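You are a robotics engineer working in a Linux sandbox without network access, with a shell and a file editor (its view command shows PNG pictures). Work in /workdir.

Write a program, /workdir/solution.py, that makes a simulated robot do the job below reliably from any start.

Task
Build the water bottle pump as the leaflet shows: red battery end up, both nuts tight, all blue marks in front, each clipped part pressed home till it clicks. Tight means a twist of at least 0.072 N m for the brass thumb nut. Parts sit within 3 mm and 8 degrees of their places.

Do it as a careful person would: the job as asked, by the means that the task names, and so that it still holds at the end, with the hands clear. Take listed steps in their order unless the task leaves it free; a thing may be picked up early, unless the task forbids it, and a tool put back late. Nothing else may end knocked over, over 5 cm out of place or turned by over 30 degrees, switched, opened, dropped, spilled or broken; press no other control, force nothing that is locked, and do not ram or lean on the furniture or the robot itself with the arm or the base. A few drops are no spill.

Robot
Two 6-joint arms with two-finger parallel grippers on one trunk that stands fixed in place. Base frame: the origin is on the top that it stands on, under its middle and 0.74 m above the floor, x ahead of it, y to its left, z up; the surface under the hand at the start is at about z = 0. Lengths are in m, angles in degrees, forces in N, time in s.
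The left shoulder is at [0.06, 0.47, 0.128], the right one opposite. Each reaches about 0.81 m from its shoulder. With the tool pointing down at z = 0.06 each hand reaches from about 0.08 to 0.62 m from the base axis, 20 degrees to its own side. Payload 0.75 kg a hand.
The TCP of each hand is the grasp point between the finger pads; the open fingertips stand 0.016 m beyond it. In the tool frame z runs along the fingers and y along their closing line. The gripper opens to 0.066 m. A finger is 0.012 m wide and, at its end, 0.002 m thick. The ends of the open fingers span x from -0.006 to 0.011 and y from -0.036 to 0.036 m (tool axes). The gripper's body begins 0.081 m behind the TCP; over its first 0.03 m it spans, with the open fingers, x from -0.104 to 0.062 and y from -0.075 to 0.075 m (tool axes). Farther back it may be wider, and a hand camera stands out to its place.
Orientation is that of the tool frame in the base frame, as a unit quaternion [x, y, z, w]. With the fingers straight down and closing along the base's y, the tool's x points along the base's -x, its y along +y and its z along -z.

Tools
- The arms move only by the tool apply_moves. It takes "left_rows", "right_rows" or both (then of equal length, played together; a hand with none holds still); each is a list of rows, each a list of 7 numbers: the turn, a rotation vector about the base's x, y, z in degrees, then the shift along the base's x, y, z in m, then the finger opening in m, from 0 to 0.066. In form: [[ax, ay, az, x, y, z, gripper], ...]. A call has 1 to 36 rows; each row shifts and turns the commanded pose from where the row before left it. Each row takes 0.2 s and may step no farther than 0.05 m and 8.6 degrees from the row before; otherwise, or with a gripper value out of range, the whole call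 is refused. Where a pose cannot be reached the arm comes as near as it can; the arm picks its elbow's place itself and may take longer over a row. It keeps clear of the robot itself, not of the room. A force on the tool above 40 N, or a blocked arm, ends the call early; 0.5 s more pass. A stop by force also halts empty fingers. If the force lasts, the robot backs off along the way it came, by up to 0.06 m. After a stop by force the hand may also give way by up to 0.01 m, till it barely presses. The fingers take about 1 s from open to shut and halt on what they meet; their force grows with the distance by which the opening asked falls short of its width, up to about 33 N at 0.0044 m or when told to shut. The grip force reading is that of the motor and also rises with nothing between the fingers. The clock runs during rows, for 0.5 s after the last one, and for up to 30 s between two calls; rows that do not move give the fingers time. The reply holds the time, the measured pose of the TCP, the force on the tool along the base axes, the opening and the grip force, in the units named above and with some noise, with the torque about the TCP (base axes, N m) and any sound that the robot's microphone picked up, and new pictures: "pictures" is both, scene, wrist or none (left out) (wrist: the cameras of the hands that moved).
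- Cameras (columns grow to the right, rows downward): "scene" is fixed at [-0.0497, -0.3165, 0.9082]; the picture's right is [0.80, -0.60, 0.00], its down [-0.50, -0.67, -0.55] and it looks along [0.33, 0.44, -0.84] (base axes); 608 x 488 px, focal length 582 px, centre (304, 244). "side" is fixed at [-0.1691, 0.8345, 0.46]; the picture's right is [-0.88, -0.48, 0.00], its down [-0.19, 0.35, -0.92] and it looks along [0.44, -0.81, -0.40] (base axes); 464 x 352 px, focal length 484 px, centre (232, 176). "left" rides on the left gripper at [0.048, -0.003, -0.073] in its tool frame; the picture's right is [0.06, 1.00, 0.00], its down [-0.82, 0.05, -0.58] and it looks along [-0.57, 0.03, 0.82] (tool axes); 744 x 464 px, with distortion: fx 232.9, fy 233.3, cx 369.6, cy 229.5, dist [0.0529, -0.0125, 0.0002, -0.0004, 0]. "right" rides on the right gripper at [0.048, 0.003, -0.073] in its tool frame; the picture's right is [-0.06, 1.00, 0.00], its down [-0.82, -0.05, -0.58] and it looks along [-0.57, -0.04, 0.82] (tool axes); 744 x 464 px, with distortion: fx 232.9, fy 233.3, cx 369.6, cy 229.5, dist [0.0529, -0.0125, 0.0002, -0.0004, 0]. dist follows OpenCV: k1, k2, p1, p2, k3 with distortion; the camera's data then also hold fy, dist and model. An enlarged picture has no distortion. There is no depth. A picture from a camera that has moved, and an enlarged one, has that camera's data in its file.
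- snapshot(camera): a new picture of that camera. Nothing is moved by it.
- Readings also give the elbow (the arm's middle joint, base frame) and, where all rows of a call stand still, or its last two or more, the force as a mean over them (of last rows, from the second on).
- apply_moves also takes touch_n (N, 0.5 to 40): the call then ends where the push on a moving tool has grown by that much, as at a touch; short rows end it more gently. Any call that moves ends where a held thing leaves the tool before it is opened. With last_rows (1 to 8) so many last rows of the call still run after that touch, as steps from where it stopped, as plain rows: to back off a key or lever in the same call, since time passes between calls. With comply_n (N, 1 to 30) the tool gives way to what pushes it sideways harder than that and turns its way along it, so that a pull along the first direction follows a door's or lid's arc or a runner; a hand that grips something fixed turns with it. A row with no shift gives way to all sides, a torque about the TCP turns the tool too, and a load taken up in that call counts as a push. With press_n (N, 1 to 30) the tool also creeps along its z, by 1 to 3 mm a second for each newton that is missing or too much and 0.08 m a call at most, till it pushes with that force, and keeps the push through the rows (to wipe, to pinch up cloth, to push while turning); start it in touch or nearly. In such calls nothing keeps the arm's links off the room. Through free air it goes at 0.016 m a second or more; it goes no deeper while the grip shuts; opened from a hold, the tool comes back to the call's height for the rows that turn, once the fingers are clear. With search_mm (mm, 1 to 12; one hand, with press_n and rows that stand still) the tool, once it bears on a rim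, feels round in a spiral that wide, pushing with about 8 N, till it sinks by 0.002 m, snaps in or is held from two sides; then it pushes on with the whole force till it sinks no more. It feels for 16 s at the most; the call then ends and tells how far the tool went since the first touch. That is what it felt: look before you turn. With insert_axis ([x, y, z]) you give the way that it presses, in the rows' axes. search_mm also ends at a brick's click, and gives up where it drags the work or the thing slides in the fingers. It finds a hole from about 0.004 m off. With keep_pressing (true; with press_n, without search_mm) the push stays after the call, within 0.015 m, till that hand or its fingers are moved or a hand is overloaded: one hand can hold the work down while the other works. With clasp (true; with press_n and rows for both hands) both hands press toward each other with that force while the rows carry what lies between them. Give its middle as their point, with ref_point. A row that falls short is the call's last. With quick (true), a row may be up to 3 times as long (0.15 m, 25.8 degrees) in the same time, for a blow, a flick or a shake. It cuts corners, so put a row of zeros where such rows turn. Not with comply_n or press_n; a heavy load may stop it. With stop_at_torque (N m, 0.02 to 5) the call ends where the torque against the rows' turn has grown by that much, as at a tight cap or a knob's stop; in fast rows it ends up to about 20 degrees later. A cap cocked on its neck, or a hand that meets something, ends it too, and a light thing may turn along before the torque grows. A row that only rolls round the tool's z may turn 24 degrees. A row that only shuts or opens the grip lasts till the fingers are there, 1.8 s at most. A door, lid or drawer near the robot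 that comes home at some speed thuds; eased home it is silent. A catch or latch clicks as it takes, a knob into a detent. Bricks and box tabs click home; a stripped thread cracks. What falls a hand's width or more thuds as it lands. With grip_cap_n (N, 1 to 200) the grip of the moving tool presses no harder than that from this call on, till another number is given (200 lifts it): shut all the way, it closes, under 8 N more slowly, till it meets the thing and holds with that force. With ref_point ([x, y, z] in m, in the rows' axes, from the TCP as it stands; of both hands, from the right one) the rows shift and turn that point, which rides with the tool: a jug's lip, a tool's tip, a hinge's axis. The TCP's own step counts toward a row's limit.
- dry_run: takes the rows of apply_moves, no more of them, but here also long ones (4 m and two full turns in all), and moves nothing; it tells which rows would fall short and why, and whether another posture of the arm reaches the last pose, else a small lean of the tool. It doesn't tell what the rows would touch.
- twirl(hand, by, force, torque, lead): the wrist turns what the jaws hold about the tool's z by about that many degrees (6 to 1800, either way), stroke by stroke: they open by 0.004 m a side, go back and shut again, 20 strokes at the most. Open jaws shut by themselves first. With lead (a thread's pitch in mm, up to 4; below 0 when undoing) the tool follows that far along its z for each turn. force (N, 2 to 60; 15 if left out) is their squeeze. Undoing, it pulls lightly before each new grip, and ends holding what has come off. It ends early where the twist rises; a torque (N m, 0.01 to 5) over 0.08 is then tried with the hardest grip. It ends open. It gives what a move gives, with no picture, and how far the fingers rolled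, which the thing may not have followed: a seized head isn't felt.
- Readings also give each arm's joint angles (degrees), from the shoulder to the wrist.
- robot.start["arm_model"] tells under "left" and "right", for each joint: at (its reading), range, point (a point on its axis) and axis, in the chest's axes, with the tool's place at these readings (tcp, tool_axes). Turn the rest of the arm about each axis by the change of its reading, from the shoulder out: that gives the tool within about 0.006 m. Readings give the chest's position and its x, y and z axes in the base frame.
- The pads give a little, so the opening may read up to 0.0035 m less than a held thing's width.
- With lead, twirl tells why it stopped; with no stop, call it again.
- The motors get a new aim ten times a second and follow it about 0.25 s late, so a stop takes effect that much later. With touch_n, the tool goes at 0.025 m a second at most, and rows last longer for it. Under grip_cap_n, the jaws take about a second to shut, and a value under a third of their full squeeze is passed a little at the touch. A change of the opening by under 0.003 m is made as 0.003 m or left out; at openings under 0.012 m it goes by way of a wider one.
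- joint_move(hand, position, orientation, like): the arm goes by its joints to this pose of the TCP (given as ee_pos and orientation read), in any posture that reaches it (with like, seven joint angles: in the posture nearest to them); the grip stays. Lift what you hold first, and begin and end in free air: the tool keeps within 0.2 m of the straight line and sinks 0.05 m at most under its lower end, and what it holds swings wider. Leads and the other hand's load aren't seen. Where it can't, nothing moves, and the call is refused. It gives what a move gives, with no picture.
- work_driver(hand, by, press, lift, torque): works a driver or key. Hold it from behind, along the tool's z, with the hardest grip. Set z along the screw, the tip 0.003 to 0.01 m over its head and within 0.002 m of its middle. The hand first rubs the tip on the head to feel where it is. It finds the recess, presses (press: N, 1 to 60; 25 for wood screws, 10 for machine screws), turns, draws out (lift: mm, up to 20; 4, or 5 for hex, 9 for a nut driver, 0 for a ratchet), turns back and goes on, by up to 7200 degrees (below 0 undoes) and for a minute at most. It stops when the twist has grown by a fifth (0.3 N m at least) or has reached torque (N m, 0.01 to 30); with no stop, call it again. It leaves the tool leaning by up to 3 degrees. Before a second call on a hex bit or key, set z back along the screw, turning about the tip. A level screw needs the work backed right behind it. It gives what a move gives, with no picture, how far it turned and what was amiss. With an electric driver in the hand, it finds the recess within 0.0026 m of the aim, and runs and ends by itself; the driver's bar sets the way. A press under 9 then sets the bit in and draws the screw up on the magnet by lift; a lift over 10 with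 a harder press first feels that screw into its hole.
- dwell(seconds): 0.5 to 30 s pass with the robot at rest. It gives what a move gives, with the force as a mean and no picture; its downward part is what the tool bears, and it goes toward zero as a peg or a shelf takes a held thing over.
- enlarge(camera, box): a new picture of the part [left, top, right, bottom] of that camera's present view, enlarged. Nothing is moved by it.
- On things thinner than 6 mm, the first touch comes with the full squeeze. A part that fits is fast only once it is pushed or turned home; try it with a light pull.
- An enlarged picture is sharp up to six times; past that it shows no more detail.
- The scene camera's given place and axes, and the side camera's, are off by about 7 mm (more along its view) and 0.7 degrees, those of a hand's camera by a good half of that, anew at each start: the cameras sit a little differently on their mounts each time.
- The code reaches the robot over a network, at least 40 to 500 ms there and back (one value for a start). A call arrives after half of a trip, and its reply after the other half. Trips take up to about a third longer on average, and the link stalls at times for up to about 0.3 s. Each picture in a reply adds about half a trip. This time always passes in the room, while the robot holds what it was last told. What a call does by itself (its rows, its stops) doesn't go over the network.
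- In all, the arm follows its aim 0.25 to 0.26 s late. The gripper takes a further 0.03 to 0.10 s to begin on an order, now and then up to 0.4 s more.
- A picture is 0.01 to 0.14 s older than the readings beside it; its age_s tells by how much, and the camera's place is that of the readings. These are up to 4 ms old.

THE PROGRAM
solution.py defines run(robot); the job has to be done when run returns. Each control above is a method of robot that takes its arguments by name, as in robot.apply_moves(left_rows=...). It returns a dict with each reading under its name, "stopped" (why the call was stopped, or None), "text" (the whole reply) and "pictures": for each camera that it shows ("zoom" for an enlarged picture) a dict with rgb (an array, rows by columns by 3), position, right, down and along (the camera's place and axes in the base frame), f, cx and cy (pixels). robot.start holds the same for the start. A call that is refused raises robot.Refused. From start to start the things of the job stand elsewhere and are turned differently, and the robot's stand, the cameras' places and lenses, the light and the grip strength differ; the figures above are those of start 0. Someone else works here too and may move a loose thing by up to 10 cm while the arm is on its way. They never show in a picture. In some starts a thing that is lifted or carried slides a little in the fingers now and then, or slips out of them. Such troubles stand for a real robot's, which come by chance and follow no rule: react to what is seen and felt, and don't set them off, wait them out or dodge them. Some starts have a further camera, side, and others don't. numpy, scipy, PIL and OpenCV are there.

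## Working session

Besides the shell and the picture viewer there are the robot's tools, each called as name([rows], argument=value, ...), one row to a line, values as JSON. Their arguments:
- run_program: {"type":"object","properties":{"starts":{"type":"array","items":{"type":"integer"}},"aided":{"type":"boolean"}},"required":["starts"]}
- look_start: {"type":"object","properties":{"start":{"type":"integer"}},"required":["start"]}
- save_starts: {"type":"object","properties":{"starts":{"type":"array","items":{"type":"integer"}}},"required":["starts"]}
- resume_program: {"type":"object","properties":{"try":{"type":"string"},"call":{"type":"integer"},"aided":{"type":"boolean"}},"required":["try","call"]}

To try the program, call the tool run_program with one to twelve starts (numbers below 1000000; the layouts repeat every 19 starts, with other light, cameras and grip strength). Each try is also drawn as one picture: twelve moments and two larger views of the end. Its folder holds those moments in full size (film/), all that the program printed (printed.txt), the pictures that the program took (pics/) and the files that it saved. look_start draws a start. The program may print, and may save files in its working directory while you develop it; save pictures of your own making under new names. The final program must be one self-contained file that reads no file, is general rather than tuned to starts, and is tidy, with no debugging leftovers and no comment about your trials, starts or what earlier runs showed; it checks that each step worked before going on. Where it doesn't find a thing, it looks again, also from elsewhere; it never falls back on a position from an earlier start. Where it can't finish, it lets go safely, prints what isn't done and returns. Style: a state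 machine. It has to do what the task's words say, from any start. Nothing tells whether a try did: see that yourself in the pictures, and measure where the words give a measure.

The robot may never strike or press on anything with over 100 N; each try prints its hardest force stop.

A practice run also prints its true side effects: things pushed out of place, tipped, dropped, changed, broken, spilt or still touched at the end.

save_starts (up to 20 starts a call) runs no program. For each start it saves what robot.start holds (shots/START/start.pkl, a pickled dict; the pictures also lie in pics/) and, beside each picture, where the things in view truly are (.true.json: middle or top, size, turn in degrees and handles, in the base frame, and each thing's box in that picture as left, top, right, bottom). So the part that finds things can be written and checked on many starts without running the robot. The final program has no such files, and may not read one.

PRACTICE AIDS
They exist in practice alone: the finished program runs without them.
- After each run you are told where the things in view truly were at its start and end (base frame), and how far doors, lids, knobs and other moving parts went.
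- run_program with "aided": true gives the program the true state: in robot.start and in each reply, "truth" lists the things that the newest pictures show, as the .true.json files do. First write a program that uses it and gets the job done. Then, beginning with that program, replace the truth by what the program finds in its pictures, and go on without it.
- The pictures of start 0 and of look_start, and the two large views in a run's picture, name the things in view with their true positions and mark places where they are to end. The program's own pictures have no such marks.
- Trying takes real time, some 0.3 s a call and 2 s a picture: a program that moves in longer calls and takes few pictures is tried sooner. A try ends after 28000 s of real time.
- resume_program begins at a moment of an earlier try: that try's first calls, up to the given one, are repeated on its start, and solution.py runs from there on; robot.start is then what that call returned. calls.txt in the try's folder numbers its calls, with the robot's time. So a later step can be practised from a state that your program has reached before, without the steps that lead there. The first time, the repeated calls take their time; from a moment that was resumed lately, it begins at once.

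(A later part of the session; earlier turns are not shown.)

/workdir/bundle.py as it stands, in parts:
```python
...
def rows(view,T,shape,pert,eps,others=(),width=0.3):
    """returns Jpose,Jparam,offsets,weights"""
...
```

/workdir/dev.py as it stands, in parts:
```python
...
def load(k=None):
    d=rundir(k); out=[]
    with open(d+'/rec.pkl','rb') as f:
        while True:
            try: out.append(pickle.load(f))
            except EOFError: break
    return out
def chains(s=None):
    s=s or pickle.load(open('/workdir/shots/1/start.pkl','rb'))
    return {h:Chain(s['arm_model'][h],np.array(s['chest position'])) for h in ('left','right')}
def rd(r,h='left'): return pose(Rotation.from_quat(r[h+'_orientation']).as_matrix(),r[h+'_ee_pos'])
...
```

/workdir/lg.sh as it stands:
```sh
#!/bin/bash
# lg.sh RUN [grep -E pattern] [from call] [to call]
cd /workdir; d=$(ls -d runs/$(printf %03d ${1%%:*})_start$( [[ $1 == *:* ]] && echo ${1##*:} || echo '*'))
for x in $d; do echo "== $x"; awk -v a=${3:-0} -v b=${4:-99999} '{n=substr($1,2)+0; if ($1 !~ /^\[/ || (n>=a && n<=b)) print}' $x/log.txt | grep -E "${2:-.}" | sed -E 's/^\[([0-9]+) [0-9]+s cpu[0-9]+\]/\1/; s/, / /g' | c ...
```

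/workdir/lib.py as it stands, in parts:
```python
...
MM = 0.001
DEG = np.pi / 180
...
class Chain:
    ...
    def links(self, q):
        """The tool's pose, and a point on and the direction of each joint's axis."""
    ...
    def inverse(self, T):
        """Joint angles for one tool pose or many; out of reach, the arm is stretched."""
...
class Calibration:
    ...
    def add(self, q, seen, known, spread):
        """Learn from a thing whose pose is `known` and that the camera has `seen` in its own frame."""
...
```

run_program(starts=[86,87,88,89,90,91,92,93,94,95,96,97])

```text
start 86: the program ran to its end; ended at 1760 s after 992 calls; force stops 0; side effects: none; picture: runs/044_start86/film.png
truly, at the start (base frame, m): red valve middle [0.343, 0.157, 0.017], turned 37.0 degrees; blue battery middle [0.31, 0.185, 0.042], turned -90.0 degrees; white spacer middle [0.31, 0.25, 0.043], turned -90.0 degrees; white spacer middle [0.31, 0.31, 0.043], turned -90.0 degrees; green circuit board middle [0.395, 0.25, 0.027], turned -90.0 degrees; blue lamp ring middle [0.102, -0.135, 0.004], turned 158.0 degrees; pump head middle [0.302, 0.38, 0.02], turned 173.0 degrees; pump motor middle [0.257, 0.386, 0.021], turned 13.0 degrees; brass thumb nut middle [0.258, 0.003, 0.014], turned -179.0 degrees; brass thumb nut middle [0.239, -0.124, 0.014], turned -177.0 degrees; black pump shell middle [0.42, -0.071, 0.038], turned 25.0 degrees; grey pump lid middle [0.32, -0.05, 0.022], turned -90.0 degrees; silver key middle [0.277, -0.15, 0.017], turned 124.0 degrees; steel spout middle [0.382, -0.186, 0.016], turned 142.0 degrees; pump base middle [0.345, 0.085, 0.067], turned -90.0 degrees; pump parts board middle [0.325, 0.085, 0.026], turned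 -90.0 degrees
truly, at the end (base frame, m): red valve middle [0.345, 0.095, 0.057], turned -96.0 degrees; blue battery middle [0.346, 0.069, 0.082], turned 52.0 degrees; white spacer middle [0.345, 0.118, 0.082], turned -120.0 degrees; white spacer middle [0.346, 0.05, 0.082], turned -155.0 degrees; green circuit board middle [0.345, 0.084, 0.121], turned -90.0 degrees; blue lamp ring middle [0.345, 0.069, 0.153], turned -143.0 degrees; pump head middle [0.345, 0.096, 0.066], turned -80.0 degrees; pump motor middle [0.345, 0.096, 0.092], turned 84.0 degrees; brass thumb nut middle [0.346, 0.051, 0.123], turned -83.0 degrees; brass thumb nut middle [0.344, 0.119, 0.123], turned 26.0 degrees; black pump shell middle [0.345, 0.085, 0.09], turned -91.0 degrees; grey pump lid middle [0.345, 0.085, 0.145], turned -91.0 degrees; silver key middle [0.345, 0.069, 0.16], turned 4.0 degrees; steel spout middle [0.347, 0.143, 0.177], turned -92.0 degrees; tea towel middle [0.291, 0.532, 0.02], its own corners [[0.404, 0.457, 0.029], [0.404, 0.606, 0.005], [0.19, 0.606, 0.005], [0.182, 0.461, 0.024]], 25% lying open; white towel tub middle [0.293, 0.53, 0.025], turned -90.0 degrees

start 87: the program ran to its end; ended at 2007 s after 1025 calls; force stops 0; side effects: none; picture: runs/044_start87/film.png
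truly, at the start (base frame, m): red valve middle [0.272, 0.296, 0.017], turned 65.0 degrees; blue battery middle [0.31, 0.185, 0.042], turned -90.0 degrees; white spacer middle [0.31, 0.25, 0.043], turned -90.0 degrees; white spacer middle [0.31, 0.31, 0.043], turned -90.0 degrees; green circuit board middle [0.395, 0.25, 0.027], turned -90.0 degrees; blue lamp ring middle [0.28, -0.158, 0.013], turned -55.0 degrees; pump head middle [0.481, 0.248, 0.013], turned 90.0 degrees; pump motor middle [0.407, 0.359, 0.021], turned -65.0 degrees; brass thumb nut middle [0.24, -0.015, 0.014], turned -90.0 degrees; brass thumb nut middle [0.225, -0.123, 0.014], turned 25.0 degrees; black pump shell middle [0.458, 0.132, 0.038], turned -118.0 degrees; grey pump lid middle [0.124, -0.117, 0.013], turned 133.0 degrees; silver key middle [0.306, -0.243, 0.008], turned 65.0 degrees; steel spout middle [0.428, -0.186, 0.015], turned 40.0 degrees; pump base middle [0.345, 0.085, 0.067], turned -90.0 degrees; pump parts board middle [0.325, 0.085, 0.026], turned -90.0 degrees
truly, at the end (base frame, m): red valve middle [0.346, 0.094, 0.057], turned 138.0 degrees; blue battery middle [0.345, 0.069, 0.082], turned -135.0 degrees; white spacer middle [0.346, 0.119, 0.082], turned 39.0 degrees; white spacer middle [0.345, 0.051, 0.082], turned -157.0 degrees; green circuit board middle [0.344, 0.085, 0.121], turned -91.0 degrees; blue lamp ring middle [0.344, 0.068, 0.153], turned -71.0 degrees; pump head middle [0.345, 0.095, 0.066], turned -1.0 degrees; pump motor middle [0.345, 0.095, 0.092], turned 61.0 degrees; brass thumb nut middle [0.346, 0.118, 0.123], turned -106.0 degrees; black pump shell middle [0.345, 0.084, 0.09], turned -93.0 degrees; grey pump lid middle [0.345,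 0.084, 0.145], turned -92.0 degrees; silver key middle [0.345, 0.068, 0.16], turned -120.0 degrees; steel spout middle [0.348, 0.143, 0.177], turned -93.0 degrees; tea towel middle [0.291, 0.532, 0.02], its own corners [[0.404, 0.457, 0.029], [0.404, 0.606, 0.005], [0.19, 0.606, 0.005], [0.182, 0.461, 0.024]], 25% lying open; white towel tub middle [0.293, 0.53, 0.025], turned -90.0 degrees; teal vegetable brush middle [0.287, 0.736, 0.012], turned -178.0 degrees

start 88: the program ran to its end; ended at 1844 s after 977 calls; force stops 0; side effects: none; picture: runs/044_start88/film.png
truly, at the start (base frame, m): red valve middle [0.278, 0.197, 0.017], turned -72.0 degrees; blue battery middle [0.31, 0.135, 0.042], turned -90.0 degrees; white spacer middle [0.31, 0.2, 0.043], turned -90.0 degrees; white spacer middle [0.31, 0.26, 0.043], turned -90.0 degrees; green circuit board middle [0.395, 0.2, 0.027], turned -90.0 degrees; blue lamp ring middle [0.118, -0.203, 0.004], turned -168.0 degrees; pump head middle [0.163, 0.354, 0.013], turned -127.0 degrees; pump motor middle [0.208, 0.133, 0.021], turned -57.0 degrees; brass thumb nut middle [0.24, -0.065, 0.014], turned -90.0 degrees; brass thumb nut middle [0.24, -0.12, 0.014], turned -90.0 degrees; black pump shell middle [0.433, -0.13, 0.038], turned -178.0 degrees; grey pump lid middle [0.32, -0.1, 0.022], turned -90.0 degrees; silver key middle [0.321, -0.291, 0.008], turned -176.0 degrees; steel spout middle [0.385, -0.215, 0.016], turned -171.0 degrees; pump base middle [0.345, 0.035, 0.067], turned -90.0 degrees; pump parts board middle [0.325, 0.035, 0.026], turned -90.0 degrees
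truly, at the end (base frame, m): red valve middle [0.346, 0.046, 0.057], turned 7.0 degrees; blue battery middle [0.345, 0.02, 0.082], turned 121.0 degrees; white spacer middle [0.345, 0.001, 0.082], turned -28.0 degrees; white spacer middle [0.345, 0.069, 0.082], turned -138.0 degrees; green circuit board middle [0.345, 0.035, 0.121], turned -90.0 degrees; blue lamp ring middle [0.344, 0.019, 0.153], turned -37.0 degrees; pump head middle [0.345, 0.046, 0.066], turned -154.0 degrees; pump motor middle [0.345, 0.046, 0.092], turned 82.0 degrees; brass thumb nut middle [0.346, 0.001, 0.123], turned -123.0 degrees; brass thumb nut middle [0.345, 0.069, 0.123], turned -26.0 degrees; black pump shell middle [0.345, 0.035, 0.09], turned -92.0 degrees; grey pump lid middle [0.345, 0.035, 0.145], turned -92.0 degrees; silver key middle [0.345, 0.019, 0.16], turned 145.0 degrees; steel spout middle [0.347, 0.094, 0.177], turned -91.0 degrees; tea towel middle [0.291, 0.482, 0.02], its own corners [[0.404, 0.407, 0.029], [0.404, 0.556, 0.005], [0.19, 0.556, 0.005], [0.182, 0.411, 0.024]], 25% lying open; white towel tub middle [0.293, 0.48, 0.025], turned -90.0 degrees

start 89: the program ran to its end; ended at 1794 s after 991 calls; force stops 0; side effects: none; picture: runs/044_start89/film.png
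truly, at the start (base frame, m): red valve middle [0.253, 0.326, 0.017], turned -168.0 degrees; blue battery middle [0.291, 0.198, 0.042], turned 102.0 degrees; white spacer middle [0.31, 0.25, 0.043], turned -90.0 degrees; white spacer middle [0.31, 0.31, 0.043], turned -90.0 degrees; green circuit board middle [0.395, 0.25, 0.027], turned -90.0 degrees; blue lamp ring middle [0.349, -0.128, 0.013], turned -88.0 degrees; pump head middle [0.386, 0.337, 0.02], turned 35.0 degrees; pump motor middle [0.366, 0.175, 0.021], turned 150.0 degrees; brass thumb nut middle [0.269, -0.031, 0.014], turned 159.0 degrees; brass thumb nut middle [0.251, -0.122, 0.014], turned -123.0 degrees; black pump shell middle [0.436, -0.029, 0.038], turned -178.0 degrees; grey pump lid middle [0.32, -0.05, 0.022], turned -90.0 degrees; silver key middle [0.196, -0.155, 0.017], turned -171.0 degrees; steel spout middle [0.395, -0.165, 0.038], turned -90.0 degrees; pump base middle [0.345, 0.085, 0.067], turned -90.0 degrees; tea towel middle [0.291, 0.532, 0.02], its own corners [[0.404, 0.457, 0.029], [0.404, 0.606, 0.005], [0.19, 0.606, 0.005], [0.182, 0.461, 0.024]], 25% lying open
truly, at the end (base frame, m): red valve middle [0.345, 0.096, 0.057], turned -24.0 degrees; blue battery middle [0.345, 0.069, 0.082], turned -109.0 degrees; white spacer middle [0.344, 0.051, 0.082], turned -152.0 degrees; white spacer middle [0.346, 0.119, 0.082], turned 21.0 degrees; green circuit board middle [0.345, 0.085, 0.121], turned -92.0 degrees; blue lamp ring middle [0.344, 0.069, 0.153], turned 84.0 degrees; pump head middle [0.345, 0.096, 0.066], turned 137.0 degrees; pump motor middle [0.345, 0.096, 0.092], turned 77.0 degrees; brass thumb nut middle [0.346, 0.119, 0.123], turned 101.0 degrees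; brass thumb nut middle [0.345, 0.051, 0.123], turned -128.0 degrees; black pump shell middle [0.345, 0.085, 0.09], turned -94.0 degrees; grey pump lid middle [0.345, 0.085, 0.145], turned -94.0 degrees; silver key middle [0.344, 0.069, 0.16], turned -69.0 degrees; steel spout middle [0.349, 0.144, 0.177], turned -93.0 degrees; tea towel middle [0.291, 0.532, 0.02], its own corners [[0.404, 0.457, 0.029], [0.404, 0.606, 0.005], [0.19, 0.606, 0.005], [0.182, 0.461, 0.024]], 25% lying open; white towel tub middle [0.293, 0.53, 0.025], turned -90.0 degrees

start 90: the program ran to its end; ended at 1908 s after 994 calls; force stops 0; side effects: none; picture: runs/044_start90/film.png
truly, at the start (base frame, m): red valve middle [0.25, 0.023, 0.017], turned -121.0 degrees; blue battery middle [0.31, 0.185, 0.042], turned -90.0 degrees; white spacer middle [0.31, 0.25, 0.043], turned -90.0 degrees; white spacer middle [0.31, 0.31, 0.043], turned -90.0 degrees; green circuit board middle [0.395, 0.25, 0.027], turned -90.0 degrees; blue lamp ring middle [0.271, -0.158, 0.013], turned -169.0 degrees; pump head middle [0.254, 0.287, 0.02], turned 23.0 degrees; pump motor middle [0.274, 0.091, 0.021], turned -155.0 degrees; brass thumb nut middle [0.24, -0.015, 0.014], turned -90.0 degrees; brass thumb nut middle [0.246, -0.109, 0.014], turned 174.0 degrees; black pump shell middle [0.414, -0.025, 0.038], turned 82.0 degrees; grey pump lid middle [0.32, -0.05, 0.022], turned -90.0 degrees; silver key middle [0.14, -0.152, 0.008], turned -67.0 degrees; steel spout middle [0.439, -0.14, 0.014], turned 134.0 degrees; pump base middle [0.345, 0.085, 0.067], turned -90.0 degrees; pump parts board middle [0.325, 0.085, 0.026], turned -90.0 degrees
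truly, at the end (base frame, m): red valve middle [0.346, 0.095, 0.058], turned 88.0 degrees; blue battery middle [0.345, 0.069, 0.082], turned -134.0 degrees; white spacer middle [0.346, 0.118, 0.082], turned 37.0 degrees; white spacer middle [0.345, 0.05, 0.082], turned -141.0 degrees; green circuit board middle [0.345, 0.083, 0.121], turned -91.0 degrees; blue lamp ring middle [0.345, 0.068, 0.153], turned 58.0 degrees; pump head middle [0.345, 0.095, 0.066], turned 173.0 degrees; pump motor middle [0.345, 0.095, 0.092], turned 84.0 degrees; brass thumb nut middle [0.346, 0.118, 0.123], turned -110.0 degrees; brass thumb nut middle [0.345, 0.05, 0.123], turned 92.0 degrees; black pump shell middle [0.345, 0.084, 0.09], turned -91.0 degrees; grey pump lid middle [0.345, 0.084, 0.145], turned -90.0 degrees; silver key middle [0.345, 0.068, 0.16], turned -63.0 degrees; steel spout middle [0.346, 0.143, 0.177], turned -90.0 degrees; tea towel middle [0.291, 0.532, 0.02], its own corners [[0.404, 0.457, 0.029], [0.404, 0.606, 0.005], [0.19, 0.606, 0.005], [0.182, 0.461, 0.024]], 25% lying open; white towel tub middle [0.293, 0.53, 0.025], turned -90.0 degrees

start 91: the program ran to its end; ended at 1849 s after 909 calls; force stops 0; side effects: none; picture: runs/044_start91/film.png
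truly, at the start (base frame, m): red valve middle [0.294, 0.128, 0.017], turned -22.0 degrees; blue battery middle [0.31, 0.185, 0.042], turned -90.0 degrees; white spacer middle [0.31, 0.25, 0.043], turned -90.0 degrees; white spacer middle [0.31, 0.31, 0.043], turned -90.0 degrees; green circuit board middle [0.395, 0.25, 0.027], turned -90.0 degrees; blue lamp ring middle [0.344, -0.239, 0.009], turned 163.0 degrees; pump head middle [0.177, 0.267, 0.015], turned -84.0 degrees; pump motor middle [0.202, 0.203, 0.021], turned 27.0 degrees; brass thumb nut middle [0.256, -0.041, 0.014], turned -76.0 degrees; brass thumb nut middle [0.247, -0.082, 0.014], turned -60.0 degrees; black pump shell middle [0.381, -0.158, 0.056], turned 177.0 degrees; grey pump lid middle [0.169, -0.069, 0.018], turned 88.0 degrees; silver key middle [0.256, -0.167, 0.016], turned -174.0 degrees; steel spout middle [0.416, 0.094, 0.016], turned 120.0 degrees; pump base middle [0.345, 0.085, 0.067], turned -90.0 degrees; pump parts board middle [0.325, 0.085, 0.026], turned -90.0 degrees
truly, at the end (base frame, m): red valve middle [0.346, 0.095, 0.057], turned -98.0 degrees; blue battery middle [0.345, 0.069, 0.082], turned -136.0 degrees; white spacer middle [0.346, 0.118, 0.082], turned -144.0 degrees; white spacer middle [0.345, 0.05, 0.082], turned -150.0 degrees; green circuit board middle [0.345, 0.084, 0.121], turned -91.0 degrees; blue lamp ring middle [0.346, 0.069, 0.153], turned -14.0 degrees; pump head middle [0.346, 0.096, 0.066], turned 83.0 degrees; pump motor middle [0.346, 0.096, 0.092], turned 111.0 degrees; brass thumb nut middle [0.345, 0.051, 0.123], turned 122.0 degrees; brass thumb nut middle [0.346, 0.119, 0.123], turned 6.0 degrees; black pump shell middle [0.345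, 0.085, 0.09], turned -93.0 degrees; grey pump lid middle [0.345, 0.085, 0.145], turned -92.0 degrees; silver key middle [0.345, 0.069, 0.16], turned -60.0 degrees; steel spout middle [0.347, 0.144, 0.177], turned -92.0 degrees; tea towel middle [0.291, 0.532, 0.02], its own corners [[0.404, 0.457, 0.029], [0.404, 0.606, 0.005], [0.19, 0.606, 0.005], [0.182, 0.461, 0.024]], 25% lying open; white towel tub middle [0.293, 0.53, 0.025], turned -90.0 degrees

start 92: the program ran to its end; ended at 1862 s after 967 calls; force stops 0; side effects: none; picture: runs/044_start92/film.png
truly, at the start (base frame, m): red valve middle [0.362, 0.17, 0.017], turned -103.0 degrees; blue battery middle [0.291, 0.173, 0.042], turned 65.0 degrees; white spacer middle [0.31, 0.25, 0.043], turned -90.0 degrees; white spacer middle [0.31, 0.31, 0.043], turned -90.0 degrees; green circuit board middle [0.395, 0.25, 0.027], turned -90.0 degrees; blue lamp ring middle [0.35, -0.227, 0.012], turned -68.0 degrees; pump head middle [0.14, 0.346, 0.011], turned -77.0 degrees; pump motor middle [0.271, 0.116, 0.021], turned 1.0 degrees; brass thumb nut middle [0.264, -0.018, 0.014], turned 3.0 degrees; brass thumb nut middle [0.26, -0.098, 0.014], turned 44.0 degrees; black pump shell middle [0.444, 0.083, 0.038], turned 77.0 degrees; grey pump lid middle [0.32, -0.05, 0.022], turned -90.0 degrees; silver key middle [0.265, -0.136, 0.017], turned -27.0 degrees; steel spout middle [0.469, -0.097, 0.011], turned -99.0 degrees; pump base middle [0.345, 0.085, 0.067], turned -90.0 degrees; tea towel middle [0.291, 0.532, 0.02], its own corners [[0.404, 0.457, 0.029], [0.404, 0.606, 0.005], [0.19, 0.606, 0.005], [0.182, 0.461, 0.024]], 25% lying open
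truly, at the end (base frame, m): red valve middle [0.345, 0.095, 0.057], turned 139.0 degrees; blue battery middle [0.345, 0.069, 0.082], turned 20.0 degrees; white spacer middle [0.345, 0.118, 0.082], turned 38.0 degrees; white spacer middle [0.345, 0.05, 0.082], turned -158.0 degrees; green circuit board middle [0.345, 0.084, 0.121], turned -90.0 degrees; blue lamp ring middle [0.344, 0.069, 0.153], turned 65.0 degrees; pump head middle [0.345, 0.096, 0.066], turned 144.0 degrees; pump motor middle [0.345, 0.096, 0.092], turned 96.0 degrees; brass thumb nut middle [0.345, 0.051, 0.123], turned 5.0 degrees; brass thumb nut middle [0.345, 0.119, 0.123], turned -93.0 degrees; black pump shell middle [0.345, 0.085, 0.09], turned -92.0 degrees; grey pump lid middle [0.345, 0.085, 0.145], turned -92.0 degrees; silver key middle [0.344, 0.069, 0.16], turned 60.0 degrees; steel spout middle [0.348, 0.144, 0.177], turned -93.0 degrees; tea towel middle [0.291, 0.532, 0.02], its own corners [[0.404, 0.457, 0.029], [0.404, 0.606, 0.005], [0.19, 0.606, 0.005], [0.182, 0.461, 0.024]], 25% lying open; white towel tub middle [0.293, 0.53, 0.025], turned -90.0 degrees

start 93: the program ran to its end; ended at 1708 s after 942 calls; force stops 0; side effects: none; picture: runs/044_start93/film.png
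truly, at the start (base frame, m): red valve middle [0.446, 0.244, 0.017], turned -175.0 degrees; blue battery middle [0.298, 0.159, 0.042], turned -98.0 degrees; white spacer middle [0.31, 0.2, 0.043], turned -90.0 degrees; white spacer middle [0.31, 0.26, 0.043], turned -90.0 degrees; green circuit board middle [0.395, 0.2, 0.027], turned -90.0 degrees; blue lamp ring middle [0.352, -0.251, 0.013], turned 2.0 degrees; pump head middle [0.364, 0.333, 0.02], turned 56.0 degrees; pump motor middle [0.248, 0.32, 0.021], turned 52.0 degrees; brass thumb nut middle [0.24, -0.065, 0.014], turned -90.0 degrees; brass thumb nut middle [0.24, -0.12, 0.014], turned -90.0 degrees; black pump shell middle [0.448, 0.023, 0.038], turned -126.0 degrees; grey pump lid middle [0.319, -0.087, 0.022], turned 31.0 degrees; silver key middle [0.314, -0.191, 0.017], turned 33.0 degrees; steel spout middle [0.435, -0.09, 0.016], turned -152.0 degrees; pump base middle [0.345, 0.035, 0.067], turned -90.0 degrees; pump parts board middle [0.325, 0.035, 0.026], turned -90.0 degrees
truly, at the end (base frame, m): red valve middle [0.345, 0.045, 0.057], turned 97.0 degrees; blue battery middle [0.345, 0.019, 0.082], turned -126.0 degrees; white spacer middle [0.345, 0.068, 0.082], turned 51.0 degrees; white spacer middle [0.344, 0.001, 0.083], turned 115.0 degrees; green circuit board middle [0.344, 0.036, 0.122], turned -92.0 degrees; blue lamp ring middle [0.345, 0.019, 0.153], turned -56.0 degrees; pump head middle [0.345, 0.046, 0.066], turned 143.0 degrees; pump motor middle [0.345, 0.046, 0.092], turned 83.0 degrees; brass thumb nut middle [0.345, 0.001, 0.123], turned -116.0 degrees; brass thumb nut middle [0.345, 0.069, 0.123], turned -167.0 degrees; black pump shell middle [0.345, 0.035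, 0.09], turned -91.0 degrees; grey pump lid middle [0.345, 0.035, 0.145], turned -90.0 degrees; silver key middle [0.345, 0.019, 0.16], turned -26.0 degrees; steel spout middle [0.345, 0.094, 0.177], turned -90.0 degrees; tea towel middle [0.291, 0.482, 0.02], its own corners [[0.404, 0.407, 0.029], [0.404, 0.556, 0.005], [0.19, 0.556, 0.005], [0.182, 0.411, 0.024]], 25% lying open; white towel tub middle [0.293, 0.48, 0.025], turned -90.0 degrees

start 94: the program ran to its end; ended at 2170 s after 985 calls; force stops 0; side effects: none; picture: runs/044_start94/film.png
truly, at the start (base frame, m): red valve middle [0.264, 0.114, 0.017], turned -128.0 degrees; blue battery middle [0.31, 0.135, 0.042], turned -90.0 degrees; white spacer middle [0.31, 0.2, 0.043], turned -90.0 degrees; white spacer middle [0.31, 0.26, 0.043], turned -90.0 degrees; green circuit board middle [0.395, 0.2, 0.027], turned -90.0 degrees; blue lamp ring middle [0.316, -0.284, 0.01], turned 106.0 degrees; pump head middle [0.284, 0.051, 0.02], turned 11.0 degrees; pump motor middle [0.195, 0.182, 0.021], turned 28.0 degrees; brass thumb nut middle [0.24, -0.065, 0.014], turned -90.0 degrees; brass thumb nut middle [0.24, -0.12, 0.014], turned -90.0 degrees; black pump shell middle [0.458, -0.015, 0.038], turned 96.0 degrees; grey pump lid middle [0.332, -0.149, 0.022], turned -55.0 degrees; silver key middle [0.204, -0.176, 0.017], turned -95.0 degrees; steel spout middle [0.439, -0.129, 0.016], turned -114.0 degrees; pump base middle [0.345, 0.035, 0.067], turned -90.0 degrees; pump parts board middle [0.325, 0.035, 0.026], turned -90.0 degrees
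truly, at the end (base frame, m): red valve middle [0.345, 0.045, 0.057], turned -39.0 degrees; blue battery middle [0.345, 0.019, 0.082], turned 166.0 degrees; white spacer middle [0.346, 0.069, 0.082], turned -130.0 degrees; white spacer middle [0.344, 0.001, 0.082], turned -43.0 degrees; green circuit board middle [0.345, 0.035, 0.121], turned -92.0 degrees; blue lamp ring middle [0.344, 0.018, 0.153], turned -135.0 degrees; pump head middle [0.345, 0.046, 0.066], turned -60.0 degrees; pump motor middle [0.345, 0.046, 0.092], turned -104.0 degrees; brass thumb nut middle [0.346, 0.069, 0.123], turned -37.0 degrees; brass thumb nut middle [0.344, 0.001, 0.123], turned -104.0 degrees; black pump shell middle [0.345, 0.035, 0.09], turned -94.0 degrees; grey pump lid middle [0.345, 0.035, 0.145], turned -92.0 degrees; silver key middle [0.344, 0.019, 0.16], turned 147.0 degrees; steel spout middle [0.347, 0.093, 0.177], turned -93.0 degrees; tea towel middle [0.291, 0.482, 0.02], its own corners [[0.404, 0.407, 0.029], [0.404, 0.556, 0.005], [0.19, 0.556, 0.005], [0.182, 0.411, 0.024]], 25% lying open; white towel tub middle [0.293, 0.48, 0.025], turned -90.0 degrees

start 95: the program ran to its end; ended at 1904 s after 946 calls; force stops 0; side effects: none; picture: runs/044_start95/film.png
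truly, at the start (base frame, m): red valve middle [0.343, 0.182, 0.017], turned -21.0 degrees; blue battery middle [0.297, 0.214, 0.042], turned 35.0 degrees; white spacer middle [0.31, 0.25, 0.043], turned -90.0 degrees; white spacer middle [0.31, 0.31, 0.043], turned -90.0 degrees; green circuit board middle [0.395, 0.25, 0.027], turned -90.0 degrees; blue lamp ring middle [0.327, -0.161, 0.013], turned -132.0 degrees; pump head middle [0.277, 0.409, 0.016], turned -47.0 degrees; pump motor middle [0.408, 0.337, 0.021], turned -145.0 degrees; brass thumb nut middle [0.24, -0.015, 0.014], turned -90.0 degrees; brass thumb nut middle [0.24, -0.07, 0.014], turned -90.0 degrees; black pump shell middle [0.437, -0.036, 0.038], turned 108.0 degrees; grey pump lid middle [0.312, -0.068, 0.022], turned -74.0 degrees; silver key middle [0.165, -0.171, 0.008], turned 10.0 degrees; steel spout middle [0.461, -0.191, 0.013], turned -1.0 degrees; pump base middle [0.345, 0.085, 0.067], turned -90.0 degrees; pump parts board middle [0.325, 0.085, 0.026], turned -90.0 degrees
truly, at the end (base frame, m): red valve middle [0.346, 0.095, 0.057], turned -157.0 degrees; blue battery middle [0.346, 0.069, 0.082], turned -163.0 degrees; white spacer middle [0.346, 0.118, 0.082], turned -134.0 degrees; white spacer middle [0.345, 0.05, 0.082], turned -157.0 degrees; green circuit board middle [0.345, 0.083, 0.121], turned -91.0 degrees; blue lamp ring middle [0.345, 0.067, 0.153], turned -50.0 degrees; pump head middle [0.346, 0.095, 0.066], turned 137.0 degrees; pump motor middle [0.346, 0.095, 0.092], turned 78.0 degrees; brass thumb nut middle [0.345, 0.05, 0.123], turned 35.0 degrees; brass thumb nut middle [0.346, 0.118, 0.123], turned -170.0 degrees; black pump shell middle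 [0.346, 0.084, 0.09], turned -93.0 degrees; grey pump lid middle [0.346, 0.084, 0.145], turned -92.0 degrees; silver key middle [0.345, 0.068, 0.16], turned -141.0 degrees; steel spout middle [0.348, 0.143, 0.177], turned -92.0 degrees; tea towel middle [0.291, 0.532, 0.02], its own corners [[0.404, 0.457, 0.029], [0.404, 0.606, 0.005], [0.19, 0.606, 0.005], [0.182, 0.461, 0.024]], 25% lying open; white towel tub middle [0.293, 0.53, 0.025], turned -90.0 degrees

start 96: the program ran to its end; ended at 2227 s after 1035 calls; force stops 0; side effects: none; picture: runs/044_start96/film.png
truly, at the start (base frame, m): red valve middle [0.258, 0.033, 0.017], turned 173.0 degrees; blue battery middle [0.3, 0.205, 0.042], turned 109.0 degrees; white spacer middle [0.31, 0.25, 0.043], turned -90.0 degrees; white spacer middle [0.31, 0.31, 0.043], turned -90.0 degrees; green circuit board middle [0.395, 0.25, 0.027], turned -90.0 degrees; blue lamp ring middle [0.354, -0.236, 0.009], turned 103.0 degrees; pump head middle [0.203, 0.235, 0.02], turned -34.0 degrees; pump motor middle [0.422, 0.345, 0.021], turned -33.0 degrees; brass thumb nut middle [0.269, -0.051, 0.014], turned 146.0 degrees; brass thumb nut middle [0.256, -0.093, 0.014], turned -54.0 degrees; black pump shell middle [0.453, 0.046, 0.038], turned 82.0 degrees; grey pump lid middle [0.32, -0.05, 0.022], turned -90.0 degrees; silver key middle [0.279, -0.147, 0.017], turned -37.0 degrees; steel spout middle [0.465, -0.122, 0.013], turned -98.0 degrees; pump base middle [0.345, 0.085, 0.067], turned -90.0 degrees; green staff t-shirt middle [0.588, 0.398, 0.048], its own corners (two of the hem, then the upper outer ends) [[0.682, 0.406, 0.008], [0.578, 0.378, 0.006], [0.668, 0.527, 0.016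], [0.657, 0.338, 0.005]], the middle of its top edge [0.477, 0.43, 0.008], 12% lying open
truly, at the end (base frame, m): red valve middle [0.345, 0.096, 0.057], turned -84.0 degrees; blue battery middle [0.345, 0.07, 0.082], turned 78.0 degrees; white spacer middle [0.345, 0.119, 0.082], turned -136.0 degrees; white spacer middle [0.345, 0.051, 0.082], turned -156.0 degrees; green circuit board middle [0.345, 0.084, 0.121], turned -90.0 degrees; blue lamp ring middle [0.345, 0.069, 0.153], turned -79.0 degrees; pump head middle [0.345, 0.096, 0.066], turned 115.0 degrees; pump motor middle [0.345, 0.096, 0.092], turned 79.0 degrees; brass thumb nut middle [0.346, 0.051, 0.123], turned 22.0 degrees; brass thumb nut middle [0.345, 0.119, 0.123], turned 164.0 degrees; black pump shell middle [0.345, 0.085, 0.09], turned -91.0 degrees; grey pump lid middle [0.345, 0.085, 0.145], turned -92.0 degrees; silver key middle [0.344, 0.069, 0.16], turned -144.0 degrees; steel spout middle [0.347, 0.144, 0.177], turned -91.0 degrees; tea towel middle [0.291, 0.532, 0.02], its own corners [[0.404, 0.457, 0.029], [0.404, 0.606, 0.005], [0.19, 0.606, 0.005], [0.182, 0.461, 0.024]], 25% lying open; white towel tub middle [0.293, 0.53, 0.025], turned -90.0 degrees

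start 97: the program ran to its end; ended at 1819 s after 1000 calls; force stops 0; side effects: none; picture: runs/044_start97/film.png
truly, at the start (base frame, m): red valve middle [0.284, 0.089, 0.017], turned -16.0 degrees; blue battery middle [0.296, 0.21, 0.042], turned -46.0 degrees; white spacer middle [0.31, 0.25, 0.043], turned -90.0 degrees; white spacer middle [0.31, 0.31, 0.043], turned -90.0 degrees; green circuit board middle [0.395, 0.25, 0.027], turned -90.0 degrees; blue lamp ring middle [0.352, -0.177, 0.013], turned 150.0 degrees; pump head middle [0.253, 0.183, 0.02], turned 93.0 degrees; pump motor middle [0.231, 0.431, 0.012], turned -140.0 degrees; brass thumb nut middle [0.24, -0.015, 0.014], turned -90.0 degrees; brass thumb nut middle [0.238, -0.114, 0.014], turned -102.0 degrees; black pump shell middle [0.447, -0.019, 0.038], turned -28.0 degrees; grey pump lid middle [0.32, -0.05, 0.022], turned -90.0 degrees; silver key middle [0.167, -0.127, 0.008], turned 61.0 degrees; steel spout middle [0.469, -0.115, 0.011], turned 142.0 degrees; pump base middle [0.345, 0.085, 0.067], turned -90.0 degrees; pump parts board middle [0.325, 0.085, 0.026], turned -90.0 degrees
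truly, at the end (base frame, m): red valve middle [0.346, 0.095, 0.057], turned 73.0 degrees; blue battery middle [0.346, 0.069, 0.082], turned 117.0 degrees; white spacer middle [0.346, 0.05, 0.082], turned -149.0 degrees; white spacer middle [0.346, 0.118, 0.082], turned 25.0 degrees; green circuit board middle [0.345, 0.084, 0.121], turned -90.0 degrees; blue lamp ring middle [0.346, 0.068, 0.153], turned 41.0 degrees; pump head middle [0.346, 0.096, 0.066], turned -110.0 degrees; pump motor middle [0.346, 0.096, 0.092], turned -137.0 degrees; brass thumb nut middle [0.346, 0.119, 0.123], turned -36.0 degrees; black pump shell middle [0.346, 0.085, 0.09], turned -93.0 degrees; grey pump lid middle [0.346, 0.085, 0.145], turned -93.0 degrees; silver key middle [0.345, 0.069, 0.16], turned 60.0 degrees; steel spout middle [0.348, 0.144, 0.177], turned -92.0 degrees; tea towel middle [0.291, 0.532, 0.02], its own corners [[0.404, 0.457, 0.029], [0.404, 0.606, 0.005], [0.19, 0.606, 0.005], [0.182, 0.461, 0.024]], 25% lying open; white towel tub middle [0.293, 0.53, 0.025], turned -90.0 degrees; teal vegetable brush middle [0.287, 0.736, 0.012], turned -178.0 degrees
```

```bash
cd /workdir; for d in runs/044_start*; do echo "$d snaps $(grep -c 'heard: .*snap' $d/log.txt) thuds $(grep -c 'thud' $d/log.txt) crack $(grep -c crack $d/log.txt) printed: $(cat $d/printed.txt | head -2)"; done; W=150 ./lg.sh 44 "TROUBLE|thud"; grep -h "heard" runs/044_*/log.txt | grep -o "heard: [a-z, ]*" | sort | uniq -c
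```

```text
runs/044_start86 snaps 6 thuds 0 crack 0 printed: 
runs/044_start87 snaps 6 thuds 0 crack 0 printed: 
runs/044_start88 snaps 6 thuds 0 crack 0 printed: 
runs/044_start89 snaps 6 thuds 0 crack 0 printed: 
runs/044_start90 snaps 6 thuds 0 crack 0 printed: 
runs/044_start91 snaps 6 thuds 0 crack 0 printed: 
runs/044_start92 snaps 6 thuds 0 crack 0 printed: 
runs/044_start93 snaps 6 thuds 0 crack 0 printed: 
runs/044_start94 snaps 6 thuds 0 crack 0 printed: 
runs/044_start95 snaps 6 thuds 0 crack 0 printed: 
runs/044_start96 snaps 6 thuds 0 crack 0 printed: 
runs/044_start97 snaps 6 thuds 0 crack 0 printed: 
== runs/044_start86
91 TROUBLE the fingers missed the valve
99 TROUBLE the valve was not where it was expected
252 TROUBLE the left arm has fallen short
265 TROUBLE the left arm has fallen short
== runs/044_start87
168 TROUBLE the head has been moved
997 TROUBLE the right hand has met something
== runs/044_start88
== runs/044_start89
92 TROUBLE the valve has been moved
100 TROUBLE the valve was not where it was expected
== runs/044_start90
== runs/044_start91
162 TROUBLE the head was not where it was expected
== runs/044_start92
82 TROUBLE there is no way to bring the valve to its seat
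== runs/044_start93
164 TROUBLE the head was not where it was expected
619 TROUBLE there is no way to bring the shell to its seat
== runs/044_start94
619 TROUBLE there is no way to bring the shell to its seat
== runs/044_start95
== runs/044_start96
== runs/044_start97
227 TROUBLE the left arm has fallen short
     72 heard: snap
```

View /workdir/runs/044_start87/film.png

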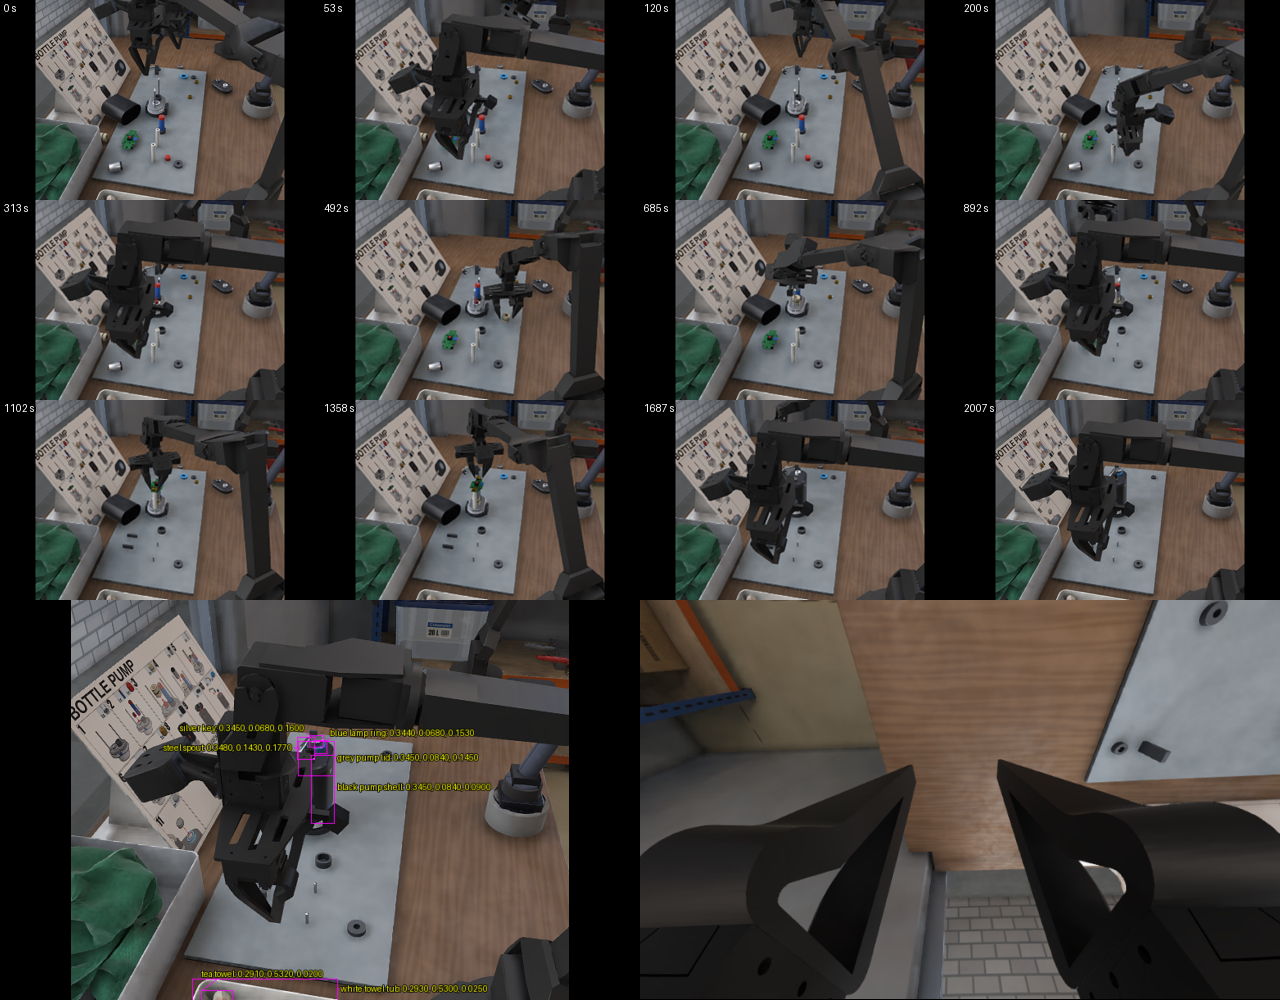

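```bash
cd /workdir && W=330 ./lg.sh 44:86 "STATE|TROUBLE|plan|reach|hold" 235 300; W=330 ./lg.sh 44:97 "STATE|TROUBLE|plan|reach" 215 260; W=200 ./lg.sh 44:87 "." 985 1000; ./lg.sh 44:87 "stroke" | tail -15 | cut -c1-110; ./lg.sh 44:97 "stroke" | cut -c1-110| grep -v "stroke 16[67]"
```

```text
== runs/044_start86
243 STATE going_on head 
243 STATE locating motor 
247 STATE taking motor 
247 plan motor 1.946 l(26,37 t45@29 x@-151 p45 c0.0 o7.0) l(35,9 t45@-90 x@-90 p45 c0.0 o3.0)
252 TROUBLE the left arm has fallen short
252 STATE recovering motor 
255 STATE locating motor 
260 STATE taking motor 
260 plan motor 2.407 l(26,37 t45@30 x@30 p45 c0.0 o7.0) l(35,9 t45@-90 x@90 p45 c0.0 o3.0)
265 TROUBLE the left arm has fallen short
265 STATE recovering motor 
268 STATE locating motor 
273 STATE taking motor 
273 plan motor 3.452 l(27,38 t0@-151 x@-151 p90 c0.0 o7.0) l(25,12 t0@150 x@-120 p90 c0.0 o7.0) l(24,11 t45@60 x@-120 p45 c0.0 o7.0) l(35,9 t45@-90 x@-90 p45 c0.0 o3.0)
283 hold motor [1.0 0.94 0.84] 0.66 115 [-0.07 0.71 -0.11 -0.61 -0.09 0.7] 22.6
283 STATE carrying motor 
283 plan motor 2.743 held l(25,12 t1@57 x@-120 p89 c0 o7.0) l(24,11 t45@60 x@-120 p45 c0.0 o7.0) l(35,9 t45@-90 x@-90 p45 c0.0 o3.0)
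286 hold motor [1.0 0.96 0.83] 0.65 116 [-0.0 0.03 0.01 -0.07 -0.02 0.09] 22.6
294 STATE locating motor 
298 STATE taking motor 
298 plan motor 1.837 l(24,11 t45@60 x@-120 p45 c0.0 o7.0) l(35,9 t45@-90 x@-90 p45 c0.0 o3.0)
== runs/044_start97
216 STATE going_on head 
216 STATE locating motor 
220 STATE taking motor 
220 plan motor 4.726 l(24,41 t30@40 x@130 p90 c0.55 o2.5) l(23,12 t0@-170 x@-20 p90 c0.55 o7.0) l(23,12 t45@-20 x@-20 p45 c0.0 o7.0) l(35,10 t45@-90 x@90 p45 c0.0 o3.0)
227 TROUBLE the left arm has fallen short
227 STATE recovering motor 
230 STATE locating motor 
235 STATE taking motor 
235 plan motor 5.899 l(25,42 t42@147 x@-62 p50 c0.55 o2.5) l(22,12 t40@-20 x@160 p50 c0.55 o7.0) l(23,12 t45@-20 x@-20 p45 c0.0 o7.0) l(35,10 t45@-90 x@90 p45 c0.0 o3.0)
246 STATE carrying motor 
246 plan motor 2.968 held l(22,12 t40@-20 x@160 p50 c0 o7.0) l(23,12 t45@-20 x@-20 p45 c0.0 o7.0) l(35,10 t45@-90 x@90 p45 c0.0 o3.0)
256 STATE locating motor 
260 STATE taking motor 
260 plan motor 1.782 l(23,12 t45@-20 x@-20 p45 c0.0 o7.0) l(35,10 t45@-90 x@90 p45 c0.0 o3.0)
== runs/044_start87
986 hold key [1.0 0.92 0.95] 0.508 93 [-0.01 -0.9 -0.0 -0.25 0.17 0.24] 21.7
986 STATE carrying key 
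986 plan key 0.753 held r(32,5 t31@27 x@27 p31 c0 o3.0)
988   approach 17.5 [-0.12 0.35 -0.64] [0.21 -0.41 -0.33] [3.6 9.1 1.9]
993 gauge key [1.0 1.01 0.94] 0.43 191 [-0.89 1.21 -0.52 1.41 -0.07 -0.99] 21.7
993 pump 0.511 342 [-0.03 -0.01 -0.6 -0.43 -0.89 0.18] [0.0 0.0 -2.47 0.35 -0.58 -0.39]
994   approach 14.5 [-0.44 -0.19 -6.72] [-0.24 -0.26 0.01] [4.0 9.8 1.5]
995   approach 11.5 [-0.55 0.05 -2.22] [-0.11 -0.22 -0.07] [3.0 8.2 1.3]
996   approach 8.5 [-1.04 -0.94 -1.94] [-0.41 -0.04 -0.03] [1.7 2.6 -0.8]
997   approach 14.5 [-0.04 0.56 7.06] [0.64 -0.23 -0.61] [-3.6 -8.3 -2.4]
997 TROUBLE the right hand has met something
997 STATE recovering key 
998    > dwell {'seconds': 0.5} None []
999    > dwell {'seconds': 1.2} None []
1000 hold key [1.0 0.94 0.93] 0.49 91 [0.05 -0.43 0.01 -0.41 0.18 -0.07] 21.7
1000 STATE carrying key 
1000 plan key 0.943 held r(33,4 t30@88 x@86 p30 c0 o3.0)
== runs/044_start87
541   stroke 167.343 [0.64 0.42 -0.72] [0.7 0.1 7.1] [0.11 0.03 0.05] 12.6 
545   stroke 167.066 [1.32 0.26 -0.55] [-2.1 1.5 1.6] [-0.08 -0.12 0.1] 13.3 
549   stroke 167.214 [0.33 0.33 -1.92] [0.8 0.0 0.7] [-0.02 -0.06 0.07] 12.7 
553   stroke 167.206 [0.11 0.6 -1.59] [-2.3 3.5 -0.1] [-0.1 -0.15 0.07] 13.3 
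557   stroke 167.244 [0.91 0.01 -1.92] [1.4 -0.6 0.6] [0.07 -0.07 0.13] 12.6 
561   stroke 167.387 [1.21 0.11 -1.72] [0.8 0.4 0.2] [0.13 0.0 0.06] 13.3 
576   stroke -1.178 [0.29 0.22 -1.95] [-1.1 0.4 -0.4] [-0.03 -0.02 0.25] 13.0 
656   stroke 167.244 [-0.37 0.42 -0.59] [-2.6 3.6 -0.1] [-0.04 0.0 0.08] 13.3 
660   stroke 167.227 [-0.26 0.55 -1.95] [-2.8 3.7 -1.1] [-0.07 0.02 0.07] 12.7 
664   stroke 167.383 [0.72 -0.67 -1.02] [1.7 -2.0 2.2] [0.05 0.06 0.07] 13.0 
668   stroke 167.364 [0.5 -0.95 -0.83] [1.8 -3.3 5.4] [0.1 0.1 0.08] 13.0 
672   stroke 167.402 [-0.02 0.24 -0.99] [-0.6 -0.4 0.2] [0.05 0.07 0.02] 12.4 
676   stroke 167.361 [-0.41 0.69 -0.46] [-2.8 3.1 -0.4] [0.01 0.15 0.06] 13.3 
692   stroke 13.001 [-1.24 0.5 -0.29] [-2.4 3.0 -0.5] [-0.05 0.01 0.33] 12.6 
== runs/044_start97
581   stroke 13.096 [0.16 0.22 -0.71] [0.3 -1.7 0.3] [0.05 0.09 0.26] 12.5 
693   stroke 12.936 [-0.54 -0.77 -0.97] [-0.3 -1.5 1.7] [0.09 0.13 0.27] 12.5 
```

```bash
cd /workdir && ls runs | tail -3 && diff -rq src src_ctx12a; python3 - <<'EOF'
from dev import *
for k in ('44:86','44:97'):
    R=load(k)
    for i,(n,kw,r) in enumerate(R):
        if 'out of reach' in r['text']:
            print(k,i,[l for l in r['text'].splitlines() if 'reach' in l], len(kw.get('left_rows',[])), r['left_ee_pos'], r['left_joint angles'])
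EOF
```

```text
044_start95
044_start96
044_start97
44:86 252 ["left hand out of reach, approached as far as the arm can: row 1 (row 1: the arm would meet the robot's body; short by 0.007 m and 0.0 degrees)"] 3 [0.2412, 0.3743, 0.0435] [71.6, -8.8, 0.0, 156.0, -55.4, 59.5, 138.7]
44:86 265 ["left hand out of reach, approached as far as the arm can: row 1 (row 1: the arm would meet the robot's body; short by 0.006 m and 0.0 degrees)"] 3 [0.2356, 0.3719, 0.0441] [73.5, -8.7, 0.0, 155.6, -53.8, 60.8, -40.6]
44:97 227 ["left hand out of reach, approached as far as the arm can: row 2 (row 2: the arm would meet the robot's body; short by 0.003 m and 0.0 degrees)"] 3 [0.2289, 0.4243, 0.0247] [46.4, -18.7, 0.0, 158.4, -37.4, 48.5, 26.8]
```

```bash
cd /workdir && export OMP_NUM_THREADS=1 OPENBLAS_NUM_THREADS=1 && cat > t30.py <<'EOF'
from dev import *
C=chains();rows=[]
for d in sorted(glob.glob('runs/0[34]*_start*')):
    if int(d[5:8]) not in (32,33,37,40,44) or not os.path.exists(d+'/rec.pkl'): continue
    R=load(d);C=chains(R[0][2])
    for i,(n,kw,r) in enumerate(R):
        if n!='apply_moves': continue
        h='left' if 'left_rows' in kw else 'right'
        q=C[h].inverse(rd(r,h));T,p,a=C[h].links(q)
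        w=p[3]-p[0]
        bad="robot's body" in r['text']
        if bad or np.hypot(*w[:2])<.13: rows.append((bad,d[5:],i,h,np.hypot(*w[:2])/MM,w[2]/MM,q/DEG,T,p))
pickle.dump(rows,open('v/body.pkl','wb'))
for r in rows:
    if r[0]: print(r[1:4],round(r[4]),round(r[5]),r[6].round(0))
ok=sorted([r for r in rows if not r[0]],key=lambda r:np.hypot(r[4],r[5]))
print(len(ok));seen=set()
for r in ok:
    key=(r[1],r[2]//15)
    if key in seen: continue
    seen.add(key);print('ok',r[1:4],round(r[4]),round(r[5]),r[6].round(0))
    if len(seen)>14: break
EOF
python3 t30.py
```

```text
('032_start35', 159, 'left') 243 86 [-94.  -4. 141.  17.  83. -93.]
('032_start35', 160, 'left') 242 83 [-94.  -4. 141.  18.  83. -93.]
('033_start40', 219, 'left') 157 73 [-47. -18. 158.  38.  49. -27.]
('037_start82', 166, 'left') 242 26 [ -95.    8.  144.   27.   74. -162.]
('040_start59', 228, 'left') 155 74 [-47. -18. 158.  38.  49. -28.]
('040_start59', 243, 'left') 157 73 [-47. -18. 158.  38.  49. -28.]
('040_start59', 258, 'left') 154 75 [-46. -19. 158.  38.  48. -28.]
('044_start86', 252, 'left') 176 54 [ -72.   -9.  156.   55.   60. -139.]
('044_start86', 265, 'left') 177 54 [-74.  -9. 156.  54.  61.  41.]
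('044_start97', 227, 'left') 154 74 [-46. -19. 158.  38.  48. -27.]
22
ok ('040_start57', 890, 'right') 121 63 [ 92. -23. 165. -91.  24. -19.]
ok ('044_start87', 1007, 'left') 122 111 [ -36.  -36.  160. -127.   22.   12.]
ok ('040_start70', 770, 'left') 91 143 [ -5. -51. 159. -83.  52. -98.]
ok ('033_start38', 972, 'left') 121 120 [ -36.  -38.  159. -115.   25. -113.]
ok ('044_start87', 991, 'left') 124 117 [ -40.  -36.  159. -128.   18.  151.]
ok ('032_start32', 800, 'left') 100 138 [ -8. -47. 159. -87.  47. -14.]
ok ('044_start89', 95, 'left') 114 131 [-28. -42. 158.  -5.  34. -64.]
ok ('044_start95', 917, 'left') 129 118 [ -42.  -35.  158. -130.   21. -161.]
ok ('044_start89', 854, 'left') 106 143 [ -8. -46. 157. -87.  48. -14.]
ok ('033_start54', 153, 'left') 108 144 [  9. -45. 157. -34.  76.  40.]
ok ('032_start35', 155, 'left') 113 141 [  7. -43. 157. -34.  74.  40.]
ok ('033_start63', 162, 'left') 116 143 [ 12. -43. 156. -32.  75.  41.]
ok ('033_start50', 159, 'left') 129 145 [ 13. -39. 154. -32.  75.  42.]
ok ('032_start31', 161, 'left') 122 156 [ 11. -43. 153. -31.  78.  39.]
ok ('040_start59', 68, 'left') 121 372 [-97. -42. 111.  11. 114.  88.]
```

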